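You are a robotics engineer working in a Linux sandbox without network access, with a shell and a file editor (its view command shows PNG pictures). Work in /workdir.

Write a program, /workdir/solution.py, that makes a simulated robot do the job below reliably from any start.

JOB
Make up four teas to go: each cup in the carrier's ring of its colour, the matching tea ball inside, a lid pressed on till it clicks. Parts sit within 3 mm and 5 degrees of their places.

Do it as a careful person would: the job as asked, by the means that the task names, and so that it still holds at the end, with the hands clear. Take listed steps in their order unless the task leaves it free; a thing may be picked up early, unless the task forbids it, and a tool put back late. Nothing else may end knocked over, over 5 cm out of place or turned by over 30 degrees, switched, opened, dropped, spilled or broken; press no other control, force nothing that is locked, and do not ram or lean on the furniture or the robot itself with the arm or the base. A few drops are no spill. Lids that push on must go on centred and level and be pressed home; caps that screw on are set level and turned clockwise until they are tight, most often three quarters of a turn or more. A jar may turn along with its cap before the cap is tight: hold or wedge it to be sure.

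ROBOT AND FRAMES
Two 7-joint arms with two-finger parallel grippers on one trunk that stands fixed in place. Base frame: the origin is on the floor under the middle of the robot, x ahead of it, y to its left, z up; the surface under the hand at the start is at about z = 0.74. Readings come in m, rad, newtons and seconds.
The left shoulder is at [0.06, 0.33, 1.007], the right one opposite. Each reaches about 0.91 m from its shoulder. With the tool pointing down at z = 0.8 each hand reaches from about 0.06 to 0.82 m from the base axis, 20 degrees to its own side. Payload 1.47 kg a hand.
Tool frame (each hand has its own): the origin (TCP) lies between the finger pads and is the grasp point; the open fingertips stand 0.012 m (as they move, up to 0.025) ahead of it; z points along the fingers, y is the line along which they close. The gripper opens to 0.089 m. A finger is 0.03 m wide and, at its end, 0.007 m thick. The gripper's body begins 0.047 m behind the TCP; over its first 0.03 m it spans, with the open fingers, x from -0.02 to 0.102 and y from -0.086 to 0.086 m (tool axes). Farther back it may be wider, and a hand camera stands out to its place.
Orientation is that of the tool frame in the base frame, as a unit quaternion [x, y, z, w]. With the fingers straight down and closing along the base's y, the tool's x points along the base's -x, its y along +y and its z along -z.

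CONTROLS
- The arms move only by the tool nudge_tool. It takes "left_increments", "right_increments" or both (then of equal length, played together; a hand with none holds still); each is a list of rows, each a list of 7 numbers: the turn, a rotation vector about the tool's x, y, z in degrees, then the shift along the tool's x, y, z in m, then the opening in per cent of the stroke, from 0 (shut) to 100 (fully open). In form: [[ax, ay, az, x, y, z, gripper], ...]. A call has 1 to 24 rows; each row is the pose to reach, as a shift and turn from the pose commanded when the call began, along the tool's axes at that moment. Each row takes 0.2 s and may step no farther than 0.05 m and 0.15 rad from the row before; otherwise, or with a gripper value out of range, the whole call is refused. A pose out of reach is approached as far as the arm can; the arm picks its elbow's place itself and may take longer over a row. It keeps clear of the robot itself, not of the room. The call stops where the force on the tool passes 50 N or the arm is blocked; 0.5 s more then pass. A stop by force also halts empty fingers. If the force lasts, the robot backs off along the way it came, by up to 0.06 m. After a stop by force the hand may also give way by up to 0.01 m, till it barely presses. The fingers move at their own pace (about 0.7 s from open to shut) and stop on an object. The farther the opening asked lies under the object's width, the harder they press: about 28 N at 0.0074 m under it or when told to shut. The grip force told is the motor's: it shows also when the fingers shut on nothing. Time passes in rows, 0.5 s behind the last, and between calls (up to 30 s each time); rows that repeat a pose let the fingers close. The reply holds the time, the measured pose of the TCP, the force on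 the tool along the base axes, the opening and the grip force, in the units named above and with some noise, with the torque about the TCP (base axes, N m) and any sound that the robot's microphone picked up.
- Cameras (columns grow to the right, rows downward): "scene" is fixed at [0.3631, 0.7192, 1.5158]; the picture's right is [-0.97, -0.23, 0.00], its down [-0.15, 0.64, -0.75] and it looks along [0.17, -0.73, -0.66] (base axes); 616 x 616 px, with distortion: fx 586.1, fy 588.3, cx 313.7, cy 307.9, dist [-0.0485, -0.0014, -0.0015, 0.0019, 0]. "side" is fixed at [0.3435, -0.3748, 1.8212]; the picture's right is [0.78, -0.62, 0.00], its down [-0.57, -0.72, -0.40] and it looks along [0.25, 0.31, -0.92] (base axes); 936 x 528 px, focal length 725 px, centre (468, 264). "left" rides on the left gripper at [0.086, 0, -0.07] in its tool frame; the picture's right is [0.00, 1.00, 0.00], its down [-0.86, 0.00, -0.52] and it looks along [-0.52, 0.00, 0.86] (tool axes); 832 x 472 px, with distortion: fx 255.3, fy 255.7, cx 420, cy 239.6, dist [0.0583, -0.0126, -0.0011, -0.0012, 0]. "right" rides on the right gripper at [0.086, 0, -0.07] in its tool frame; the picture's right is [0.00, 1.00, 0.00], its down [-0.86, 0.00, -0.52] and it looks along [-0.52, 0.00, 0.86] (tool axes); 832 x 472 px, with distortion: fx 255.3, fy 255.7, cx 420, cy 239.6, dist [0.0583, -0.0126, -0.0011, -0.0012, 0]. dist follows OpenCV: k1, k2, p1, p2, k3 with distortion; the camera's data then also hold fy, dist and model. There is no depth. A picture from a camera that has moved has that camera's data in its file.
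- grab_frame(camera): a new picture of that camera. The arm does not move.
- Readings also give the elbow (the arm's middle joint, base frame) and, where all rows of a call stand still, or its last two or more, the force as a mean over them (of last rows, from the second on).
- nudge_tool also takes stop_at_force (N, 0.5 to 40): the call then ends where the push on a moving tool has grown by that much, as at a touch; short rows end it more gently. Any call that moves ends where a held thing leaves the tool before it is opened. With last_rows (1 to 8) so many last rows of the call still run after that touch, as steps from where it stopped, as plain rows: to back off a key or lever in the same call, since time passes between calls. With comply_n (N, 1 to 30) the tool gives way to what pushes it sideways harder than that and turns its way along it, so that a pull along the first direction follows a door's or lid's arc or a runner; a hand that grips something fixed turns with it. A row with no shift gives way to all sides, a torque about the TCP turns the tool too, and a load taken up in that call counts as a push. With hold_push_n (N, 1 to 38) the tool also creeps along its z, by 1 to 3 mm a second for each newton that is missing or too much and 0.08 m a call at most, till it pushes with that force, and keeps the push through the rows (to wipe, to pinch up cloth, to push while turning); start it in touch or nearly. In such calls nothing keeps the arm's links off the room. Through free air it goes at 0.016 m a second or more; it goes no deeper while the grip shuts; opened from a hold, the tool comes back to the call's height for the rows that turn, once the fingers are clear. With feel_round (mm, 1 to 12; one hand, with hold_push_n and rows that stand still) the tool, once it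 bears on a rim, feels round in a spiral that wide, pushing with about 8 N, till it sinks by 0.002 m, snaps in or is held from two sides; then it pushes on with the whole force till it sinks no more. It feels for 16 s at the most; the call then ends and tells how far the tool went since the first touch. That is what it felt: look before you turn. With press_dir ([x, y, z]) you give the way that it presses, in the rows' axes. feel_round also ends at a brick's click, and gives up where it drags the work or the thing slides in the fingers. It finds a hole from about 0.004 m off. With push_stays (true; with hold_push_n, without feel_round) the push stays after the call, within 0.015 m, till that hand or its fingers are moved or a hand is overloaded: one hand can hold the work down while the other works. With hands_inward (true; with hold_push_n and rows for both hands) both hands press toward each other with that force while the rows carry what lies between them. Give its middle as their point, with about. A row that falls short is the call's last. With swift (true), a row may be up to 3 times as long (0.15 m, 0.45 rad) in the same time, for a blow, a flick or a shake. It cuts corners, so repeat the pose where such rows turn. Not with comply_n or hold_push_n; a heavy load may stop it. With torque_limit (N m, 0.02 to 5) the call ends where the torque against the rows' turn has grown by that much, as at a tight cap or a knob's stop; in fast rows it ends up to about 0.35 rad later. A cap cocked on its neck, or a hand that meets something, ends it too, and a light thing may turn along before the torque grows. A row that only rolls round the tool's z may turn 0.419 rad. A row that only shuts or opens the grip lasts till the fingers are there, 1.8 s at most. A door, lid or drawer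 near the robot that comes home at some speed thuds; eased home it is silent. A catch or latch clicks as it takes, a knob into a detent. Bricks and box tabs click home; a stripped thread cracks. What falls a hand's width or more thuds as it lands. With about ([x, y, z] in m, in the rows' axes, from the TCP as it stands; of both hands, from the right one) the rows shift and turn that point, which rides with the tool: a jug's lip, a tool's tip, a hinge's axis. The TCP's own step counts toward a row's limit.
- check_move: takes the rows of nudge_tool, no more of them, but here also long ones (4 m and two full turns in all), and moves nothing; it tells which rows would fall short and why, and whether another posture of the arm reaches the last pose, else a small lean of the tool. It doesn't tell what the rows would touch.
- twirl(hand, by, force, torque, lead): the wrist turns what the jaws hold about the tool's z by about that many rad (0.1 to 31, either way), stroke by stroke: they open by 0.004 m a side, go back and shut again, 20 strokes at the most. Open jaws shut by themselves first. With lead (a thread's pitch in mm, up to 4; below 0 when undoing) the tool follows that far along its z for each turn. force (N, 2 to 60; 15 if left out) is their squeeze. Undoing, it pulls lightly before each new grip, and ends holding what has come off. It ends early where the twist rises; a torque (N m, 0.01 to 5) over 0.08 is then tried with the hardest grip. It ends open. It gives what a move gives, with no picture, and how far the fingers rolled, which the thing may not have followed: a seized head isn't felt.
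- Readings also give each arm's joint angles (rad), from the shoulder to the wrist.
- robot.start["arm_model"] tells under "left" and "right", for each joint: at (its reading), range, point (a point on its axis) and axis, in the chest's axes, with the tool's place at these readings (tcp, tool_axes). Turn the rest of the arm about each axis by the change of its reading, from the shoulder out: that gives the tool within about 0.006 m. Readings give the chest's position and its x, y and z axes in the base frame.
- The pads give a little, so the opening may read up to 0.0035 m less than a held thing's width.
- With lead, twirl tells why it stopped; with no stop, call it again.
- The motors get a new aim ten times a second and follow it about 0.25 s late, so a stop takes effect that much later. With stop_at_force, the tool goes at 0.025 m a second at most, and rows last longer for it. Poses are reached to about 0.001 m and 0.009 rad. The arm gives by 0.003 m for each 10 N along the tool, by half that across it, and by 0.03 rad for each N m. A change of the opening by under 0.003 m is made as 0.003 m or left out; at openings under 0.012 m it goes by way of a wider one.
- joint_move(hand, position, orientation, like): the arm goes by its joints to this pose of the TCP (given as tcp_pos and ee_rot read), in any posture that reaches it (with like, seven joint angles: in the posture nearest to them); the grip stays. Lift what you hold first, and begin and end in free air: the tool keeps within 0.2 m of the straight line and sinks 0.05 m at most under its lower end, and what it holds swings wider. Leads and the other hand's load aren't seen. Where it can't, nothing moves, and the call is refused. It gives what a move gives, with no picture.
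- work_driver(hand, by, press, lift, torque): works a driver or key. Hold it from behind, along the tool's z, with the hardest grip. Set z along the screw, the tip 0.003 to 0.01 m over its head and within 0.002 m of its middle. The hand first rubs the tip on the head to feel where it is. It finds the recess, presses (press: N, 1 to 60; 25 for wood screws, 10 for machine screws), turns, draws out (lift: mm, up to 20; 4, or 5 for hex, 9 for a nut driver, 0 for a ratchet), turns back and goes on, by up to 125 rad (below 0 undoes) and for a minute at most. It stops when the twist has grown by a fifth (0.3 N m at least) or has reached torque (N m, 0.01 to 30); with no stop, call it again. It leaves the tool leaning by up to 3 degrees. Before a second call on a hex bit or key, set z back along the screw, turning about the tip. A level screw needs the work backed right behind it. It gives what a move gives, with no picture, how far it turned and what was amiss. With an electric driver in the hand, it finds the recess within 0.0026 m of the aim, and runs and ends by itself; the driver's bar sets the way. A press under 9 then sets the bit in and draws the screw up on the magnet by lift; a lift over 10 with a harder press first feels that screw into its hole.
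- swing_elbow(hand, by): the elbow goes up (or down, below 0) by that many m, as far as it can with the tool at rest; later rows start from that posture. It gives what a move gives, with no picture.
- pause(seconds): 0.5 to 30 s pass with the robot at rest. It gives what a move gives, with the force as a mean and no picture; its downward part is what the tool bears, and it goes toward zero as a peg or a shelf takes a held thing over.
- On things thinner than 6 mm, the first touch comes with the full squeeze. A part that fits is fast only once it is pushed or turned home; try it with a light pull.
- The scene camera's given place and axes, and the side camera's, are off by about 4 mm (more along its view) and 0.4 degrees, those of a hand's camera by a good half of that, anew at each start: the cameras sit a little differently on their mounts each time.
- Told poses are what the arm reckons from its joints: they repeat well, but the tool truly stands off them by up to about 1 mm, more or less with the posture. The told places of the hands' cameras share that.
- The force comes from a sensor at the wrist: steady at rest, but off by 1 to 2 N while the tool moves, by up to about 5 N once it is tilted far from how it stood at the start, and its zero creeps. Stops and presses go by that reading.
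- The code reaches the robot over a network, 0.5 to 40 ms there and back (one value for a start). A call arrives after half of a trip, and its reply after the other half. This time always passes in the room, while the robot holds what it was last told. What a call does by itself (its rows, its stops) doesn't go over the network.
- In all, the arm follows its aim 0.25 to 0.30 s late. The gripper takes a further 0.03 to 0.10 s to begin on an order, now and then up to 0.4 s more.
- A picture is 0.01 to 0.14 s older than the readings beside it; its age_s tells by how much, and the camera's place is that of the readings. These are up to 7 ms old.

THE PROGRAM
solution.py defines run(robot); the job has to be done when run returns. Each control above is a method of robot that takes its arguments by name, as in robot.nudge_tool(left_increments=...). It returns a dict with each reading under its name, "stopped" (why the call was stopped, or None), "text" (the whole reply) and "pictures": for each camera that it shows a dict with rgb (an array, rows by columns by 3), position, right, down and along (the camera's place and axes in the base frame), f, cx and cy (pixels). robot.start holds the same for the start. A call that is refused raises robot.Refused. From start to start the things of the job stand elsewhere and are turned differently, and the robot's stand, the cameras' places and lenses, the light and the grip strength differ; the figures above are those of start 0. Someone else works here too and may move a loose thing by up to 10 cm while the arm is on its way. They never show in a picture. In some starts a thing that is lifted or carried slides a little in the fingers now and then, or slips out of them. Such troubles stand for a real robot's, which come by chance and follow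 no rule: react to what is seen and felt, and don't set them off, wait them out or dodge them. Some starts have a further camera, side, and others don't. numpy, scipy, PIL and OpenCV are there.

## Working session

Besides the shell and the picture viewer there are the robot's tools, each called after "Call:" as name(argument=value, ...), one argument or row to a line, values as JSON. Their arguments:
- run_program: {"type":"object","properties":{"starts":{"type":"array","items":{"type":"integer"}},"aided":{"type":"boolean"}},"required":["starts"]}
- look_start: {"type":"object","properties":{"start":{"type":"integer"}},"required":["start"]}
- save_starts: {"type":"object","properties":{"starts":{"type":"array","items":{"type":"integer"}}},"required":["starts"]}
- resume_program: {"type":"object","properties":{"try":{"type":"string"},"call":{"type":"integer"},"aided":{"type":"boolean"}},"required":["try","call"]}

Start 0 reads:
time: 0.0
left_tcp_pos: [0.4606, 0.0419, 0.9938]
left_ee_rot: [0.0, 1.0, 0.0, 0.0]
left_contact_force: [0.0, 0.0, 0.0]
left_torque: [0.0, 0.0, 0.0]
left_gripper_width: 0.0887
left_gripper_force: 0.1
left_joint angles: [0.414, 0.065, 0.215, 1.888, -0.014, 1.19, -2.508]
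left_elbow: [0.1201, 0.292, 1.296]
right_tcp_pos: [0.487, -0.4357, 0.986]
right_ee_rot: [0.0, 1.0, 0.0, 0.0]
right_contact_force: [0.0, 0.0, 0.0]
right_torque: [0.0, 0.0, 0.0]
right_gripper_width: 0.0887
right_gripper_force: 0.1
right_joint angles: [-1.086, -0.161, 0.799, 2.107, 0.126, 1.152, 2.798]
right_elbow: [0.0881, -0.3028, 1.3021]
chest position: [0.0, -0.0001, 1.0071]
chest axes: [[1.0, 0.0, 0.0], [0.0, 1.0, 0.0], [0.0, 0.0, 1.0]]
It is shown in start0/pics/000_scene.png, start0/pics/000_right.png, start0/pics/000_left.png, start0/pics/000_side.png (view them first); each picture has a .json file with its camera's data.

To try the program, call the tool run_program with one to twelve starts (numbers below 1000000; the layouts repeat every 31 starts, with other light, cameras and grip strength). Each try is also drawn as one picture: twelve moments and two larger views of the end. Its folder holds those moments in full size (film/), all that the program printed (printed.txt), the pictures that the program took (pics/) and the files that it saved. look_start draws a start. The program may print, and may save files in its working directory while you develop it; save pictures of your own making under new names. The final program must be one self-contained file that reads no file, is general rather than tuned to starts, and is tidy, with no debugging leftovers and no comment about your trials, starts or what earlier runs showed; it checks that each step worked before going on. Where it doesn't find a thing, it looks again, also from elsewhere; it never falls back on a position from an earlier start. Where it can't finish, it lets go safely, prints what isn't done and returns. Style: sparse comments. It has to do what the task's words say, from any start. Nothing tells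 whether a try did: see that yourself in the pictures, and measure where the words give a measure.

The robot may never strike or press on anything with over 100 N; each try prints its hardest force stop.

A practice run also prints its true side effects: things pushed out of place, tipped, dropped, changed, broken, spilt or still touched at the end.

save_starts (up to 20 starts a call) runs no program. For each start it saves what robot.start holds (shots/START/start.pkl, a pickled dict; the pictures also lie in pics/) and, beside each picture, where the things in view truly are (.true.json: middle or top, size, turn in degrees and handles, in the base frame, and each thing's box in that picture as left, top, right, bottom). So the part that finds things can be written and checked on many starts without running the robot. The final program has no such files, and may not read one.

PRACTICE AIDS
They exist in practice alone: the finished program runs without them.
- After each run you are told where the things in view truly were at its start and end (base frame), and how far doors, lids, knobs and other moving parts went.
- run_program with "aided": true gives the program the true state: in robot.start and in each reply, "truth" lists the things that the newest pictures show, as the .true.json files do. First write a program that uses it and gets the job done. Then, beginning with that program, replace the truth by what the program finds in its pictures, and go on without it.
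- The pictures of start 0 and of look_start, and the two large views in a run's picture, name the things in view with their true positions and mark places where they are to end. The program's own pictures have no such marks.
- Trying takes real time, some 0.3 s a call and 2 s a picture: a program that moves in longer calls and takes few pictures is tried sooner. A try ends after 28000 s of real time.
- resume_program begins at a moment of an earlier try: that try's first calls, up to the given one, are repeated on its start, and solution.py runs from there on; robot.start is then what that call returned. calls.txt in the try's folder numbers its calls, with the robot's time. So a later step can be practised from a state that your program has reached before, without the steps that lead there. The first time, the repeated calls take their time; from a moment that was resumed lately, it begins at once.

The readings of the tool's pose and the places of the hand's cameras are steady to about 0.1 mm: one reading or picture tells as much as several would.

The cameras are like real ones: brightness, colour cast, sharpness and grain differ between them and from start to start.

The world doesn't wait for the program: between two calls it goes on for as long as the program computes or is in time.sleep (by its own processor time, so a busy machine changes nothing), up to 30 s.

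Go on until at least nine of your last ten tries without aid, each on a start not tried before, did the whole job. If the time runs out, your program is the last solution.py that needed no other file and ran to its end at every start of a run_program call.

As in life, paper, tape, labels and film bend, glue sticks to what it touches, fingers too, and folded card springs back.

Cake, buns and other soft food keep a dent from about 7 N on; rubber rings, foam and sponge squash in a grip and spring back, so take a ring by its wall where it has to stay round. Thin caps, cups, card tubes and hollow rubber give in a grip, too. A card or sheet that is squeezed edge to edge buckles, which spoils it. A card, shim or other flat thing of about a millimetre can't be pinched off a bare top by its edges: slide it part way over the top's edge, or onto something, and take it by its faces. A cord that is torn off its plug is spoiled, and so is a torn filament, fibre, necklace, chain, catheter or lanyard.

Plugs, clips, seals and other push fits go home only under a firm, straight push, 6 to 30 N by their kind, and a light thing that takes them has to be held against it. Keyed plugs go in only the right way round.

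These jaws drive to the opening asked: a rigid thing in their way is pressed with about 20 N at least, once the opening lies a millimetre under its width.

```bash
cd /workdir; ls -laR . | head -50; for f in start0/pics/*.json; do echo $f; cat $f; echo; done; nproc; python3 -c "import cv2, scipy, numpy; print(cv2.__version__, scipy.__version__, numpy.__version__)"
```

```text
.:
total 16
drwxr-xr-x  4 agent agent 4096 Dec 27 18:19 .
drwxr-xr-x 22 root  root  4096 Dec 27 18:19 ..
drwxr-xr-x  2 agent agent 4096 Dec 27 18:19 pics
drwxr-xr-x  3 agent agent 4096 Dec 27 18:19 start0

./pics:
total 8
drwxr-xr-x 2 agent agent 4096 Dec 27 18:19 .
drwxr-xr-x 4 agent agent 4096 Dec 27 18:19 ..

./start0:
total 12
drwxr-xr-x 3 agent agent 4096 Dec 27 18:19 .
drwxr-xr-x 4 agent agent 4096 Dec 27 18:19 ..
drwxr-xr-x 2 agent agent 4096 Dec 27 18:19 pics

./start0/pics:
total 2300
drwxr-xr-x 2 agent agent   4096 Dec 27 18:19 .
drwxr-xr-x 3 agent agent   4096 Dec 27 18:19 ..
-rw-r--r-- 1 agent agent    277 Jan  1  1970 000_left.json
-rw-r--r-- 1 agent agent 494182 Jan  1  1970 000_left.png
-rw-r--r-- 1 agent agent    277 Jan  1  1970 000_right.json
-rw-r--r-- 1 agent agent 539263 Jan  1  1970 000_right.png
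-rw-r--r-- 1 agent agent    279 Jan  1  1970 000_scene.json
-rw-r--r-- 1 agent agent 572894 Jan  1  1970 000_scene.png
-rw-r--r-- 1 agent agent    197 Jan  1  1970 000_side.json
-rw-r--r-- 1 agent agent 719677 Jan  1  1970 000_side.png
start0/pics/000_left.json
{"position": [0.3747, 0.0422, 1.0648], "right": [-0.0003, 1.0, -0.0007], "down": [0.8558, 0.0006, 0.5173], "along": [0.5173, -0.0005, -0.8558], "f": 255.3, "cx": 420.0, "cy": 239.6, "fy": 255.7, "dist": [0.0583, -0.0126, -0.0011, -0.0012, 0], "model": "radial", "age_s": 0.038}
start0/pics/000_right.json
{"position": [0.4014, -0.4357, 1.0568], "right": [0.0008, 1.0, -0.001], "down": [0.8556, -0.0002, 0.5176], "along": [0.5176, -0.0012, -0.8556], "f": 255.3, "cx": 420.0, "cy": 239.6, "fy": 255.7, "dist": [0.0583, -0.0126, -0.0011, -0.0012, 0], "model": "radial", "age_s": 0.023}
start0/pics/000_scene.json
{"position": [0.3631, 0.7192, 1.5158], "right": [-0.9733, -0.2295, 0.0], "down": [-0.1513, 0.6419, -0.7517], "along": [0.1725, -0.7317, -0.6595], "f": 586.1, "cx": 313.7, "cy": 307.9, "fy": 588.3, "dist": [-0.0485, -0.0014, -0.0015, 0.0019, 0], "model": "radial", "age_s": 0.074}
start0/pics/000_side.json
{"position": [0.3435, -0.3748, 1.8212], "right": [0.7838, -0.6211, 0.0], "down": [-0.57, -0.7193, -0.3971], "along": [0.2466, 0.3113, -0.9178], "f": 725.3, "cx": 468.0, "cy": 264.0, "age_s": 0.044}
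2
4.12.0 1.16.1 2.3.5
```

View /workdir/start0/pics/000_scene.png

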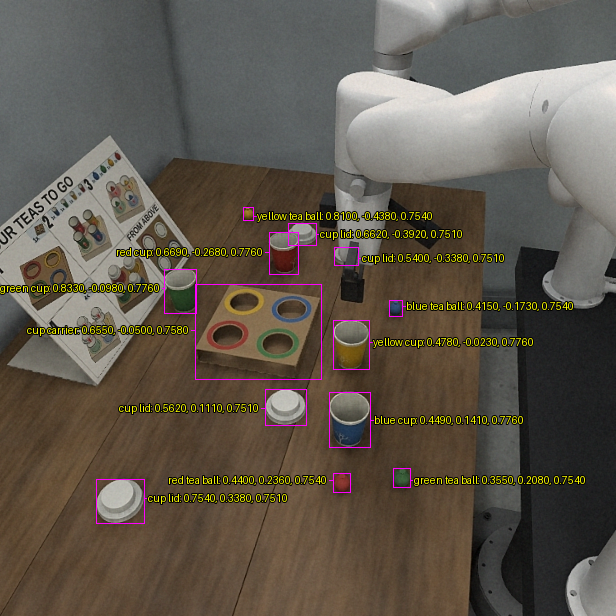

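View /workdir/start0/pics/000_side.png

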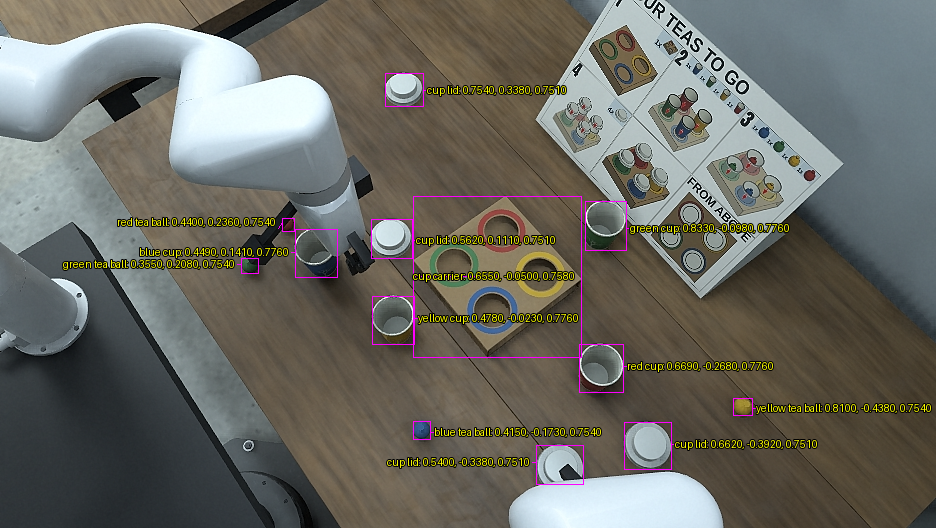

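View /workdir/start0/pics/000_left.png

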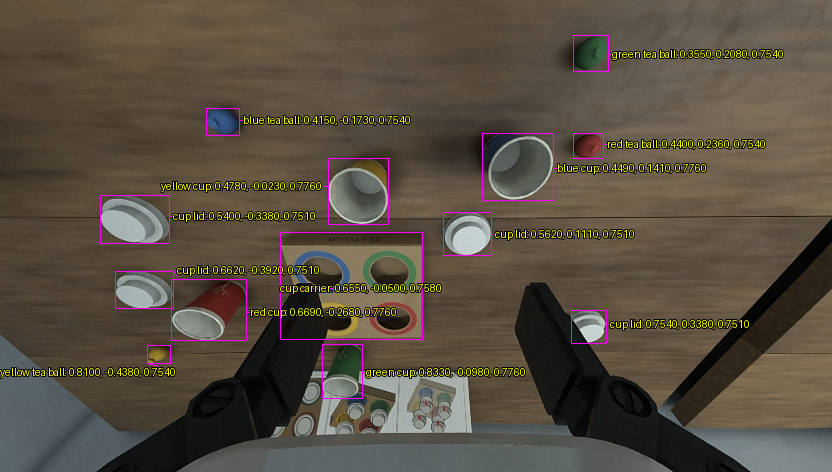

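View /workdir/start0/pics/000_right.png

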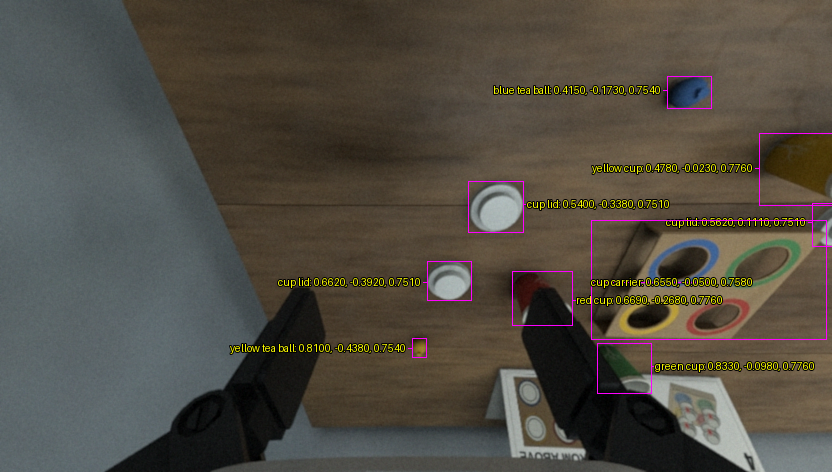

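Call:
save_starts(
  starts=[0,1,2,3,4,5,6,7,8,9,10,11,12,13,14,15,16,17,18,19],
)

```text
shots/0: start.pkl, pics/000_scene.true.json, pics/000_right.true.json, pics/000_left.true.json, pics/000_side.true.json
shots/1: start.pkl, pics/000_scene.true.json, pics/000_right.true.json, pics/000_left.true.json, pics/000_side.true.json
shots/2: start.pkl, pics/000_scene.true.json, pics/000_right.true.json, pics/000_left.true.json, pics/000_side.true.json
shots/3: start.pkl, pics/000_scene.true.json, pics/000_right.true.json, pics/000_left.true.json, pics/000_side.true.json
shots/4: start.pkl, pics/000_scene.true.json, pics/000_right.true.json, pics/000_left.true.json, pics/000_side.true.json
shots/5: start.pkl, pics/000_scene.true.json, pics/000_right.true.json, pics/000_left.true.json, pics/000_side.true.json
shots/6: start.pkl, pics/000_scene.true.json, pics/000_right.true.json, pics/000_left.true.json, pics/000_side.true.json
shots/7: start.pkl, pics/000_scene.true.json, pics/000_right.true.json, pics/000_left.true.json, pics/000_side.true.json
shots/8: start.pkl, pics/000_scene.true.json, pics/000_right.true.json, pics/000_left.true.json, pics/000_side.true.json
shots/9: start.pkl, pics/000_scene.true.json, pics/000_right.true.json, pics/000_left.true.json, pics/000_side.true.json
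shots/10: start.pkl, pics/000_scene.true.json, pics/000_right.true.json, pics/000_left.true.json, pics/000_side.true.json
shots/11: start.pkl, pics/000_scene.true.json, pics/000_right.true.json, pics/000_left.true.json, pics/000_side.true.json
shots/12: start.pkl, pics/000_scene.true.json, pics/000_right.true.json, pics/000_left.true.json, pics/000_side.true.json
shots/13: start.pkl, pics/000_scene.true.json, pics/000_right.true.json, pics/000_left.true.json, pics/000_side.true.json
shots/14: start.pkl, pics/000_scene.true.json, pics/000_right.true.json, pics/000_left.true.json, pics/000_side.true.json
shots/15: start.pkl, pics/000_scene.true.json, pics/000_right.true.json, pics/000_left.true.json, pics/000_side.true.json
shots/16: start.pkl, pics/000_scene.true.json, pics/000_right.true.json, pics/000_left.true.json, pics/000_side.true.json
shots/17: start.pkl, pics/000_scene.true.json, pics/000_right.true.json, pics/000_left.true.json, pics/000_side.true.json
shots/18: start.pkl, pics/000_scene.true.json, pics/000_right.true.json, pics/000_left.true.json, pics/000_side.true.json
shots/19: start.pkl, pics/000_scene.true.json, pics/000_right.true.json, pics/000_left.true.json, pics/000_side.true.json
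```

```bash
cd /workdir; ls -R shots/0; cat shots/0/pics/000_scene.true.json; python3 -c "
import pickle
d=pickle.load(open('shots/0/start.pkl','rb'))
for k,v in d.items():
    if k=='pictures':
        for c,p in v.items(): print(c,{a:(b if a!='rgb' else b.shape) for a,b in p.items()})
    else: print(k,':',v)
"
```

```text
shots/0:
pics
start.pkl

shots/0/pics:
000_left.json
000_left.png
000_left.true.json
000_right.json
000_right.png
000_right.true.json
000_scene.json
000_scene.png
000_scene.true.json
000_side.json
000_side.png
000_side.true.json
{"time_s": 0.0, "things": [{"name": "red cup", "centre": [0.669, -0.268, 0.776], "size": [0.062, 0.062, 0.072], "yaw": -21.0, "tilt": 0, "foot_top_z": [0.74, 0.812], "box": [269, 232, 298, 274]}, {"name": "red tea ball", "centre": [0.44, 0.236, 0.754], "size": [0.026, 0.026, 0.029], "yaw": -98.0, "tilt": 0, "foot_top_z": [0.74, 0.769], "box": [333, 473, 350, 492]}, {"name": "yellow cup", "centre": [0.478, -0.023, 0.776], "size": [0.062, 0.062, 0.072], "yaw": -119.0, "tilt": 0, "foot_top_z": [0.74, 0.812], "box": [333, 320, 369, 369]}, {"name": "yellow tea ball", "centre": [0.81, -0.438, 0.754], "size": [0.026, 0.026, 0.029], "yaw": 157.0, "tilt": 0, "foot_top_z": [0.74, 0.769], "box": [243, 207, 253, 220]}, {"name": "green cup", "centre": [0.833, -0.098, 0.776], "size": [0.062, 0.062, 0.072], "yaw": -167.0, "tilt": 0, "foot_top_z": [0.74, 0.812], "box": [164, 269, 196, 313]}, {"name": "green tea ball", "centre": [0.355, 0.208, 0.754], "size": [0.026, 0.026, 0.029], "yaw": 143.0, "tilt": 0, "foot_top_z": [0.74, 0.769], "box": [393, 468, 410, 487]}, {"name": "blue cup", "centre": [0.449, 0.141, 0.776], "size": [0.062, 0.062, 0.072], "yaw": -112.0, "tilt": 0, "foot_top_z": [0.74, 0.812], "box": [329, 392, 370, 447]}, {"name":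 "blue tea ball", "centre": [0.415, -0.173, 0.754], "size": [0.026, 0.026, 0.029], "yaw": -81.0, "tilt": 0, "foot_top_z": [0.74, 0.769], "box": [389, 300, 402, 316]}, {"name": "cup lid", "centre": [0.754, 0.338, 0.751], "size": [0.069, 0.069, 0.022], "yaw": 12.0, "tilt": 0, "foot_top_z": [0.74, 0.762], "box": [96, 479, 144, 523]}, {"name": "cup lid", "centre": [0.54, -0.338, 0.751], "size": [0.069, 0.069, 0.022], "yaw": -71.0, "tilt": 0, "foot_top_z": [0.74, 0.762], "box": [334, 247, 358, 265]}, {"name": "cup lid", "centre": [0.562, 0.111, 0.751], "size": [0.069, 0.069, 0.022], "yaw": -91.0, "tilt": 0, "foot_top_z": [0.74, 0.762], "box": [265, 389, 306, 425]}, {"name": "cup lid", "centre": [0.662, -0.392, 0.751], "size": [0.069, 0.069, 0.022], "yaw": -99.0, "tilt": 0, "foot_top_z": [0.74, 0.762], "box": [288, 223, 316, 245]}, {"name": "cup carrier", "centre": [0.655, -0.05, 0.758], "size": [0.188, 0.188, 0.036], "yaw": -90.0, "tilt": 0, "foot_top_z": [0.74, 0.776], "box": [195, 284, 321, 379]}]}stopped : None
text : time: 0.0
left_tcp_pos: [0.4606, 0.0419, 0.9938]
left_ee_rot: [0.0, 1.0, 0.0, 0.0]
left_contact_force: [0.0, 0.0, 0.0]
left_torque: [0.0, 0.0, 0.0]
left_gripper_width: 0.0887
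left_gripper_force: 0.1
left_joint angles: [0.414, 0.065, 0.215, 1.888, -0.014, 1.19, -2.508]
left_elbow: [0.1201, 0.292, 1.296]
right_tcp_pos: [0.487, -0.4357, 0.986]
right_ee_rot: [0.0, 1.0, 0.0, 0.0]
right_contact_force: [0.0, 0.0, 0.0]
right_torque: [0.0, 0.0, 0.0]
right_gripper_width: 0.0887
right_gripper_force: 0.1
right_joint angles: [-1.086, -0.161, 0.799, 2.107, 0.126, 1.152, 2.798]
right_elbow: [0.0881, -0.3028, 1.3021]
chest position: [0.0, -0.0001, 1.0071]
chest axes: [[1.0, 0.0, 0.0], [0.0, 1.0, 0.0], [0.0, 0.0, 1.0]]
time : 0.0
left_tcp_pos : [0.4606, 0.0419, 0.9938]
left_ee_rot : [0.0, 1.0, 0.0, 0.0]
left_contact_force : [0.0, 0.0, 0.0]
left_torque : [0.0, 0.0, 0.0]
left_gripper_width : 0.0887
left_gripper_force : 0.1
left_joint angles : [0.414, 0.065, 0.215, 1.888, -0.014, 1.19, -2.508]
left_elbow : [0.1201, 0.292, 1.296]
right_tcp_pos : [0.487, -0.4357, 0.986]
right_ee_rot : [0.0, 1.0, 0.0, 0.0]
right_contact_force : [0.0, 0.0, 0.0]
right_torque : [0.0, 0.0, 0.0]
right_gripper_width : 0.0887
right_gripper_force : 0.1
right_joint angles : [-1.086, -0.161, 0.799, 2.107, 0.126, 1.152, 2.798]
right_elbow : [0.0881, -0.3028, 1.3021]
chest position : [0.0, -0.0001, 1.0071]
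chest axes : [[1.0, 0.0, 0.0], [0.0, 1.0, 0.0], [0.0, 0.0, 1.0]]
scene {'position': array([0.3631, 0.7192, 1.5158]), 'right': array([-0.9733, -0.2295,  0.    ]), 'down': array([-0.1513,  0.6419, -0.7517]), 'along': array([ 0.1725, -0.7317, -0.6595]), 'f': 586.1, 'cx': 313.7, 'cy': 307.9, 'fy': 588.3, 'dist': array([-0.0485, -0.0014, -0.0015,  0.0019,  0.    ]), 'model': 'radial', 'age_s': 0.074, 'rgb': (616, 616, 3)}
right {'position': array([ 0.4014, -0.4357,  1.0568]), 'right': array([ 8.e-04,  1.e+00, -1.e-03]), 'down': array([ 8.556e-01, -2.000e-04,  5.176e-01]), 'along': array([ 0.5176, -0.0012, -0.8556]), 'f': 255.3, 'cx': 420.0, 'cy': 239.6, 'fy': 255.7, 'dist': array([ 0.0583, -0.0126, -0.0011, -0.0012,  0.    ]), 'model': 'radial', 'age_s': 0.023, 'rgb': (472, 832, 3)}
left {'position': array([0.3747, 0.0422, 1.0648]), 'right': array([-3.e-04,  1.e+00, -7.e-04]), 'down': array([8.558e-01, 6.000e-04, 5.173e-01]), 'along': array([ 5.173e-01, -5.000e-04, -8.558e-01]), 'f': 255.3, 'cx': 420.0, 'cy': 239.6, 'fy': 255.7, 'dist': array([ 0.0583, -0.0126, -0.0011, -0.0012,  0.    ]), 'model': 'radial', 'age_s': 0.038, 'rgb': (472, 832, 3)}
side {'position': array([ 0.3435, -0.3748,  1.8212]), 'right': array([ 0.7838, -0.6211,  0.    ]), 'down': array([-0.57  , -0.7193, -0.3971]), 'along': array([ 0.2466,  0.3113, -0.9178]), 'f': 725.3, 'cx': 468.0, 'cy': 264.0, 'age_s': 0.044, 'rgb': (528, 936, 3)}
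arm_model : {'left': {'at': [0.41417, 0.06423, 0.21468, 1.88914, -0.01379, 1.18979, -2.50734], 'range': [[-3.05433, 3.05433], [-2.02458, 2.05949], [-3.05433, 3.05433], [-0.05236, 3.15905], [-3.05433, 3.05433], [-1.65806, 3.10669], [-3.05433, 3.05433]], 'point': [[0.06, 0.33, 0.0], [0.06, 0.33, 0.0], [0.0772, 0.3224, 0.2924], [0.1196, 0.2916, 0.2891], [0.3996, 0.0871, 0.2336], [0.3996, 0.0871, 0.2336], [0.4608, 0.042, 0.1366]], 'axis': [[0.0, 0.0, -1.0], [0.4025, 0.9154, 0.0], [-0.0588, 0.0259, -0.9979], [0.5879, 0.8088, -0.0137], [-0.7478, 0.5499, 0.372], [0.5921, 0.8059, -0.0009], [0.0007, 0.0006, 1.0]], 'slides': [False, False, False, False, False, False, False], 'tcp': [0.4607, 0.0419, -0.0132], 'tool_axes': [[-1.0, -0.0006, 0.0007], [-0.0006, 1.0, -0.0006], [-0.0007, -0.0006, -1.0]]}, 'right': {'at': [-1.08577, -0.16127, 0.79988, 2.10626, 0.12549, 1.15122, 2.79811], 'range': [[-3.05433, 3.05433], [-2.02458, 2.05949], [-3.05433, 3.05433], [-0.05236, 3.15905], [-3.05433, 3.05433], [-1.65806, 3.10669], [-3.05433, 3.05433]], 'point': [[0.06, -0.33, 0.0], [0.06, -0.33, 0.0], [0.0381, -0.2884, 0.2892], [0.0882, -0.3028, 0.2951], [0.4154, -0.4097, 0.2258], [0.4154, -0.4097, 0.2258], [0.487, -0.4354, 0.1288]], 'axis': [[0.0, 0.0, 1.0], [0.8847, 0.4662, 0.0], [-0.0748, 0.142, 0.987], [0.2865, 0.9511, -0.1151], [0.8597, -0.3082, -0.4074], [0.3372, 0.9414, -0.0008], [-0.0002, -0.0008, -1.0]], 'slides': [False, False, False, False, False, False, False], 'tcp': [0.4869, -0.4356, -0.021], 'tool_axes': [[-1.0, 0.0004, 0.0002], [0.0004, 1.0, -0.0008], [-0.0002, -0.0008, -1.0]]}}
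```

```bash
cd /workdir; cat > /tmp/ls.py <<'E'
import pickle,json,glob,sys,numpy as np
for s in range(20):
    d=pickle.load(open(f'shots/{s}/start.pkl','rb'))
    T={}
    for f in glob.glob(f'shots/{s}/pics/*.true.json'):
        for t in json.load(open(f))['things']:
            T[(t['name'],tuple(t['centre']))]=t
    print('==',s,list(d['pictures']),d['left_tcp_pos'],d['right_tcp_pos'],d['left_ee_rot'], d['chest position'],len(T))
    print('   ',' | '.join(f"{t['name'].replace(' tea ball','B').replace(' cup','C').replace('cup ','')} {t['centre'][0]:.3f},{t['centre'][1]:.3f}" for k,t in sorted(T.items())))
    print('   ',{t['name'].split()[-1]:(t['size'],t['foot_top_z']) for t in T.values()},[t['yaw'] for t in T.values() if 'carrier' in t['name']])
E
python3 /tmp/ls.py
```

```text
== 0 ['scene', 'right', 'left', 'side'] [0.4606, 0.0419, 0.9938] [0.487, -0.4357, 0.986] [0.0, 1.0, 0.0, 0.0] [0.0, -0.0001, 1.0071] 13
    blueC 0.449,0.141 | blueB 0.415,-0.173 | carrier 0.655,-0.050 | lid 0.540,-0.338 | lid 0.562,0.111 | lid 0.662,-0.392 | lid 0.754,0.338 | greenC 0.833,-0.098 | greenB 0.355,0.208 | redC 0.669,-0.268 | redB 0.440,0.236 | yellowC 0.478,-0.023 | yellowB 0.810,-0.438
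    {'cup': ([0.062, 0.062, 0.072], [0.74, 0.812]), 'ball': ([0.026, 0.026, 0.029], [0.74, 0.769]), 'lid': ([0.069, 0.069, 0.022], [0.74, 0.762]), 'carrier': ([0.188, 0.188, 0.036], [0.74, 0.776])} [-90.0]
== 1 ['scene', 'right', 'left', 'side'] [0.4619, 0.028, 1.0326] [0.3739, -0.2726, 1.0865] [0.0, 1.0, 0.0, 0.0] [0.0001, 0.0, 1.007] 13
    blueC 0.446,0.023 | blueB 0.700,-0.341 | carrier 0.655,0.000 | lid 0.485,0.198 | lid 0.623,-0.431 | lid 0.757,0.172 | lid 0.822,-0.092 | greenC 0.512,-0.282 | greenB 0.802,0.045 | redC 0.406,-0.098 | redB 0.644,0.164 | yellowC 0.741,0.271 | yellowB 0.772,-0.244
    {'cup': ([0.062, 0.062, 0.072], [0.74, 0.812]), 'ball': ([0.026, 0.026, 0.029], [0.74, 0.769]), 'lid': ([0.069, 0.069, 0.022], [0.74, 0.762]), 'carrier': ([0.188, 0.188, 0.036], [0.74, 0.776])} [-90.0]
== 2 ['scene', 'right', 'left', 'side'] [0.4057, 0.2227, 1.0609] [0.452, -0.0992, 1.0393] [-0.001, 1.0, -0.001, 0.0] [0.0001, -0.0001, 1.0071] 13
    blueC 0.664,0.304 | blueB 0.563,-0.178 | carrier 0.655,0.150 | lid 0.441,0.091 | lid 0.528,0.604 | lid 0.748,-0.056 | lid 0.872,0.465 | greenC 0.680,-0.282 | greenB 0.414,0.423 | redC 0.449,-0.049 | redB 0.386,0.212 | yellowC 0.613,0.500 | yellowB 0.580,-0.116
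    {'cup': ([0.062, 0.062, 0.072], [0.74, 0.812]), 'ball': ([0.026, 0.026, 0.029], [0.74, 0.769]), 'lid': ([0.069, 0.069, 0.022], [0.74, 0.762]), 'carrier': ([0.188, 0.188, 0.036], [0.74, 0.776])} [-90.0]
== 3 ['scene', 'right', 'left', 'side'] [0.4549, 0.0819, 1.0238] [0.3873, -0.2535, 1.0942] [0.0, 1.0, 0.001, 0.0] [0.0001, -0.0002, 1.007] 14
    blueC 0.450,0.393 | blueB 0.551,-0.390 | carrier 0.605,0.000 | lid 0.444,0.129 | lid 0.593,0.244 | lid 0.677,-0.244 | lid 0.777,-0.386 | greenC 0.556,-0.235 | greenB 0.631,0.383 | leaflet 0.849,0.075 | redC 0.408,-0.272 | redB 0.569,0.375 | yellowC 0.359,0.027 | yellowB 0.903,-0.182
    {'cup': ([0.062, 0.062, 0.072], [0.74, 0.812]), 'ball': ([0.026, 0.026, 0.029], [0.74, 0.769]), 'lid': ([0.069, 0.069, 0.022], [0.74, 0.762]), 'carrier': ([0.188, 0.188, 0.036], [0.74, 0.776]), 'leaflet': ([0.42, 0.193, 0.265], [0.74, 1.005])} [-90.0]
== 4 ['scene', 'right', 'left', 'side'] [0.4021, 0.3514, 1.0653] [0.5033, -0.0847, 1.0111] [0.0, 1.0, -0.001, 0.001] [-0.0001, -0.0, 1.0069] 13
    blueC 0.656,0.562 | blueB 0.764,0.005 | carrier 0.605,0.150 | lid 0.538,0.446 | lid 0.617,-0.103 | lid 0.688,0.430 | lid 0.750,-0.147 | greenC 0.295,-0.074 | greenB 0.581,0.287 | redC 0.341,0.079 | redB 0.761,0.307 | yellowC 0.441,0.333 | yellowB 0.586,0.000
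    {'cup': ([0.062, 0.062, 0.072], [0.74, 0.812]), 'ball': ([0.026, 0.026, 0.029], [0.74, 0.769]), 'lid': ([0.069, 0.069, 0.022], [0.74, 0.762]), 'carrier': ([0.188, 0.188, 0.036], [0.74, 0.776])} [-90.0]
== 5 ['scene', 'right', 'left', 'side'] [0.4558, 0.2059, 1.0483] [0.3714, -0.1238, 1.0929] [0.0, 1.0, 0.001, 0.0] [-0.0001, -0.0, 1.0071] 13
    blueC 0.556,0.298 | blueB 0.694,-0.380 | carrier 0.605,0.000 | lid 0.482,0.455 | lid 0.623,-0.269 | lid 0.627,-0.463 | lid 0.717,0.316 | greenC 0.744,-0.152 | greenB 0.532,0.151 | redC 0.698,0.169 | redB 0.582,0.150 | yellowC 0.372,0.359 | yellowB 0.731,-0.227
    {'cup': ([0.062, 0.062, 0.072], [0.74, 0.812]), 'ball': ([0.026, 0.026, 0.029], [0.74, 0.769]), 'lid': ([0.069, 0.069, 0.022], [0.74, 0.762]), 'carrier': ([0.188, 0.188, 0.036], [0.74, 0.776])} [-90.0]
== 6 ['scene', 'right', 'left', 'side'] [0.4624, 0.1841, 0.9952] [0.4255, -0.1825, 1.0519] [0.0, 1.0, 0.0, 0.0] [0.0001, -0.0001, 1.0067] 13
    blueC 0.750,0.508 | blueB 0.810,-0.356 | carrier 0.705,0.050 | lid 0.627,0.271 | lid 0.661,-0.292 | lid 0.822,0.270 | lid 0.884,-0.261 | greenC 0.733,-0.142 | greenB 0.542,0.121 | redC 0.609,-0.176 | redB 0.529,0.076 | yellowC 0.741,0.385 | yellowB 0.568,0.023
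    {'cup': ([0.062, 0.062, 0.072], [0.74, 0.812]), 'ball': ([0.026, 0.026, 0.029], [0.74, 0.769]), 'lid': ([0.069, 0.069, 0.022], [0.74, 0.762]), 'carrier': ([0.188, 0.188, 0.036], [0.74, 0.776])} [-90.0]
== 7 ['scene', 'right', 'left', 'side'] [0.3771, 0.1032, 1.0634] [0.4779, -0.376, 0.9957] [0.0, 1.0, 0.0, 0.0] [0.0001, -0.0, 1.0068] 13
    blueC 0.440,0.118 | blueB 0.649,-0.163 | carrier 0.605,0.100 | lid 0.450,0.265 | lid 0.452,-0.126 | lid 0.556,-0.210 | lid 0.654,0.283 | greenC 0.623,-0.079 | greenB 0.757,0.312 | redC 0.395,-0.216 | redB 0.535,0.292 | yellowC 0.618,0.447 | yellowB 0.460,-0.342
    {'cup': ([0.062, 0.062, 0.072], [0.74, 0.812]), 'ball': ([0.026, 0.026, 0.029], [0.74, 0.769]), 'lid': ([0.069, 0.069, 0.022], [0.74, 0.762]), 'carrier': ([0.188, 0.188, 0.036], [0.74, 0.776])} [-90.0]
== 8 ['scene', 'right', 'left', 'side'] [0.4099, 0.2142, 1.0846] [0.4204, -0.1925, 1.0441] [-0.001, 1.0, 0.0, -0.001] [0.0, -0.0002, 1.0069] 13
    blueC 0.402,0.181 | blueB 0.632,-0.376 | carrier 0.605,0.000 | lid 0.423,-0.368 | lid 0.462,-0.154 | lid 0.636,0.352 | lid 0.677,0.182 | greenC 0.658,-0.191 | greenB 0.789,0.299 | redC 0.435,0.054 | redB 0.448,0.448 | yellowC 0.553,0.203 | yellowB 0.425,-0.025
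    {'cup': ([0.062, 0.062, 0.072], [0.74, 0.812]), 'ball': ([0.026, 0.026, 0.029], [0.74, 0.769]), 'lid': ([0.069, 0.069, 0.022], [0.74, 0.762]), 'carrier': ([0.188, 0.188, 0.036], [0.74, 0.776])} [-90.0]
== 9 ['scene', 'right', 'left', 'side'] [0.428, 0.1763, 1.0648] [0.4514, -0.2364, 1.0159] [0.0, 1.0, 0.0, 0.0] [0.0002, -0.0003, 1.0069] 13
    blueC 0.569,0.339 | blueB 0.598,-0.172 | carrier 0.605,0.050 | lid 0.352,0.225 | lid 0.431,-0.109 | lid 0.642,0.463 | lid 0.701,-0.246 | greenC 0.732,-0.112 | greenB 0.551,0.258 | redC 0.457,-0.308 | redB 0.468,0.178 | yellowC 0.394,0.035 | yellowB 0.343,-0.041
    {'cup': ([0.062, 0.062, 0.072], [0.74, 0.812]), 'ball': ([0.026, 0.026, 0.029], [0.74, 0.769]), 'lid': ([0.069, 0.069, 0.022], [0.74, 0.762]), 'carrier': ([0.188, 0.188, 0.036], [0.74, 0.776])} [-90.0]
== 10 ['scene', 'right', 'left', 'side'] [0.4505, 0.108, 1.0163] [0.403, -0.2272, 1.0502] [-0.001, 1.0, 0.0, 0.0] [0.0, 0.0001, 1.0069] 13
    blueC 0.466,0.218 | blueB 0.839,-0.304 | carrier 0.605,0.050 | lid 0.317,-0.219 | lid 0.479,0.320 | lid 0.610,-0.140 | lid 0.865,0.301 | greenC 0.632,-0.369 | greenB 0.441,0.077 | redC 0.525,-0.255 | redB 0.329,0.392 | yellowC 0.590,0.268 | yellowB 0.760,-0.142
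    {'cup': ([0.062, 0.062, 0.072], [0.74, 0.812]), 'ball': ([0.026, 0.026, 0.029], [0.74, 0.769]), 'lid': ([0.069, 0.069, 0.022], [0.74, 0.762]), 'carrier': ([0.188, 0.188, 0.036], [0.74, 0.776])} [-90.0]
== 11 ['scene', 'right', 'left', 'side'] [0.3898, 0.0352, 1.0617] [0.4394, -0.3486, 1.0795] [0.001, 1.0, 0.0, 0.001] [-0.0001, -0.0002, 1.007] 13
    blueC 0.426,0.094 | blueB 0.420,-0.257 | carrier 0.705,0.050 | lid 0.509,0.337 | lid 0.606,-0.274 | lid 0.745,0.454 | lid 0.845,-0.246 | greenC 0.656,-0.147 | greenB 0.721,0.302 | redC 0.581,-0.420 | redB 0.617,0.363 | yellowC 0.744,0.232 | yellowB 0.498,-0.063
    {'cup': ([0.062, 0.062, 0.072], [0.74, 0.812]), 'ball': ([0.026, 0.026, 0.029], [0.74, 0.769]), 'lid': ([0.069, 0.069, 0.022], [0.74, 0.762]), 'carrier': ([0.188, 0.188, 0.036], [0.74, 0.776])} [-90.0]
== 12 ['scene', 'right', 'left', 'side'] [0.3909, 0.0252, 1.0945] [0.4959, -0.3198, 0.9874] [-0.001, 1.0, 0.0, 0.0] [-0.0001, 0.0, 1.0071] 13
    blueC 0.343,0.131 | blueB 0.567,-0.332 | carrier 0.605,0.000 | lid 0.419,0.011 | lid 0.576,0.222 | lid 0.665,-0.217 | lid 0.814,-0.238 | greenC 0.412,-0.323 | greenB 0.650,0.367 | redC 0.509,-0.167 | redB 0.431,0.282 | yellowC 0.699,0.202 | yellowB 0.474,-0.427
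    {'cup': ([0.062, 0.062, 0.072], [0.74, 0.812]), 'ball': ([0.026, 0.026, 0.029], [0.74, 0.769]), 'lid': ([0.069, 0.069, 0.022], [0.74, 0.762]), 'carrier': ([0.188, 0.188, 0.036], [0.74, 0.776])} [-90.0]
== 13 ['scene', 'right', 'left', 'side'] [0.4156, 0.2042, 1.0313] [0.499, -0.0931, 1.0099] [-0.001, 1.0, -0.001, 0.0] [0.0, -0.0002, 1.007] 13
    blueC 0.612,0.431 | blueB 0.581,-0.209 | carrier 0.605,0.100 | lid 0.332,0.260 | lid 0.427,0.096 | lid 0.714,-0.058 | lid 0.857,0.368 | greenC 0.666,-0.235 | greenB 0.456,0.479 | redC 0.470,-0.208 | redB 0.621,0.310 | yellowC 0.477,0.283 | yellowB 0.569,-0.072
    {'cup': ([0.062, 0.062, 0.072], [0.74, 0.812]), 'ball': ([0.026, 0.026, 0.029], [0.74, 0.769]), 'lid': ([0.069, 0.069, 0.022], [0.74, 0.762]), 'carrier': ([0.188, 0.188, 0.036], [0.74, 0.776])} [-90.0]
== 14 ['scene', 'right', 'left', 'side'] [0.431, 0.1681, 1.0605] [0.4094, -0.2157, 1.0516] [0.0, 1.0, 0.001, 0.001] [0.0, 0.0001, 1.0071] 13
    blueC 0.383,0.075 | blueB 0.601,-0.309 | carrier 0.605,0.050 | lid 0.581,-0.130 | lid 0.615,0.505 | lid 0.699,0.385 | lid 0.752,-0.316 | greenC 0.570,-0.417 | greenB 0.593,0.254 | redC 0.453,-0.043 | redB 0.523,0.255 | yellowC 0.683,0.273 | yellowB 0.605,-0.216
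    {'cup': ([0.062, 0.062, 0.072], [0.74, 0.812]), 'ball': ([0.026, 0.026, 0.029], [0.74, 0.769]), 'lid': ([0.069, 0.069, 0.022], [0.74, 0.762]), 'carrier': ([0.188, 0.188, 0.036], [0.74, 0.776])} [-90.0]
== 15 ['scene', 'right', 'left', 'side'] [0.3881, 0.0503, 1.0729] [0.3747, -0.2716, 1.0938] [0.0, 1.0, -0.001, 0.0] [-0.0001, 0.0, 1.0068] 13
    blueC 0.760,0.042 | blueB 0.423,-0.454 | carrier 0.605,-0.050 | lid 0.467,0.125 | lid 0.590,-0.443 | lid 0.684,0.253 | lid 0.743,-0.239 | greenC 0.401,-0.037 | greenB 0.470,0.241 | redC 0.547,-0.209 | redB 0.367,0.144 | yellowC 0.376,0.064 | yellowB 0.554,-0.288
    {'cup': ([0.062, 0.062, 0.072], [0.74, 0.812]), 'ball': ([0.026, 0.026, 0.029], [0.74, 0.769]), 'lid': ([0.069, 0.069, 0.022], [0.74, 0.762]), 'carrier': ([0.188, 0.188, 0.036], [0.74, 0.776])} [-90.0]
== 16 ['scene', 'right', 'left', 'side'] [0.3832, 0.0842, 1.0816] [0.5728, -0.3314, 0.9875] [-0.001, 1.0, -0.001, 0.001] [-0.0002, 0.0001, 1.007] 13
    blueC 0.383,0.065 | blueB 0.482,-0.177 | carrier 0.655,0.000 | lid 0.382,-0.166 | lid 0.551,0.410 | lid 0.609,0.268 | lid 0.726,-0.375 | greenC 0.804,-0.024 | greenB 0.710,0.172 | redC 0.683,-0.238 | redB 0.728,0.234 | yellowC 0.932,0.260 | yellowB 0.764,-0.156
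    {'cup': ([0.062, 0.062, 0.072], [0.74, 0.812]), 'ball': ([0.026, 0.026, 0.029], [0.74, 0.769]), 'lid': ([0.069, 0.069, 0.022], [0.74, 0.762]), 'carrier': ([0.188, 0.188, 0.036], [0.74, 0.776])} [-90.0]
== 17 ['scene', 'right', 'left', 'side'] [0.3891, 0.0467, 1.0945] [0.5064, -0.405, 1.0691] [-0.001, 1.0, 0.0, 0.001] [-0.0002, -0.0, 1.0069] 13
    blueC 0.726,0.139 | blueB 0.743,-0.165 | carrier 0.605,-0.050 | lid 0.384,0.161 | lid 0.452,-0.302 | lid 0.560,-0.389 | lid 0.859,0.269 | greenC 0.607,-0.275 | greenB 0.417,0.020 | redC 0.794,-0.358 | redB 0.554,0.082 | yellowC 0.578,0.250 | yellowB 0.440,-0.159
    {'cup': ([0.062, 0.062, 0.072], [0.74, 0.812]), 'ball': ([0.026, 0.026, 0.029], [0.74, 0.769]), 'lid': ([0.069, 0.069, 0.022], [0.74, 0.762]), 'carrier': ([0.188, 0.188, 0.036], [0.74, 0.776])} [-90.0]
== 18 ['scene', 'right', 'left', 'side'] [0.4351, 0.1577, 1.0486] [0.4027, -0.2272, 1.0708] [-0.001, 1.0, 0.0, 0.0] [-0.0001, 0.0001, 1.007] 13
    blueC 0.409,0.183 | blueB 0.443,-0.065 | carrier 0.605,0.050 | lid 0.549,-0.231 | lid 0.556,0.387 | lid 0.617,-0.361 | lid 0.729,0.369 | greenC 0.728,-0.316 | greenB 0.555,0.187 | redC 0.598,-0.125 | redB 0.627,0.243 | yellowC 0.408,0.340 | yellowB 0.705,-0.135
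    {'cup': ([0.062, 0.062, 0.072], [0.74, 0.812]), 'ball': ([0.026, 0.026, 0.029], [0.74, 0.769]), 'lid': ([0.069, 0.069, 0.022], [0.74, 0.762]), 'carrier': ([0.188, 0.188, 0.036], [0.74, 0.776])} [-90.0]
== 19 ['scene', 'right', 'left', 'side'] [0.4025, 0.2285, 1.0477] [0.4183, -0.1978, 1.0253] [0.0, 1.0, 0.0, 0.0] [-0.0, 0.0, 1.007] 13
    blueC 0.530,0.248 | blueB 0.563,-0.341 | carrier 0.605,0.000 | lid 0.346,0.284 | lid 0.357,-0.103 | lid 0.370,-0.285 | lid 0.681,0.427 | greenC 0.643,-0.249 | greenB 0.679,0.318 | redC 0.405,0.063 | redB 0.511,0.148 | yellowC 0.700,0.225 | yellowB 0.758,-0.111
    {'cup': ([0.062, 0.062, 0.072], [0.74, 0.812]), 'ball': ([0.026, 0.026, 0.029], [0.74, 0.769]), 'lid': ([0.069, 0.069, 0.022], [0.74, 0.762]), 'carrier': ([0.188, 0.188, 0.036], [0.74, 0.776])} [-90.0]
```

```bash
cd /workdir; python3 -c "
from PIL import Image
im=Image.open('shots/0/pics/000_side.png').crop((520,0,860,310)).resize((1360,1240),Image.LANCZOS); im.save('/tmp/card.png')
W=Image.new('RGB',(616*3,616*2))
for i in range(6):
    W.paste(Image.open(f'shots/{i+1}/pics/000_scene.png').resize((616,616)),(616*(i%3),616*(i//3)))
W.save('/tmp/m.png')
"
```

```text
(no output)
```

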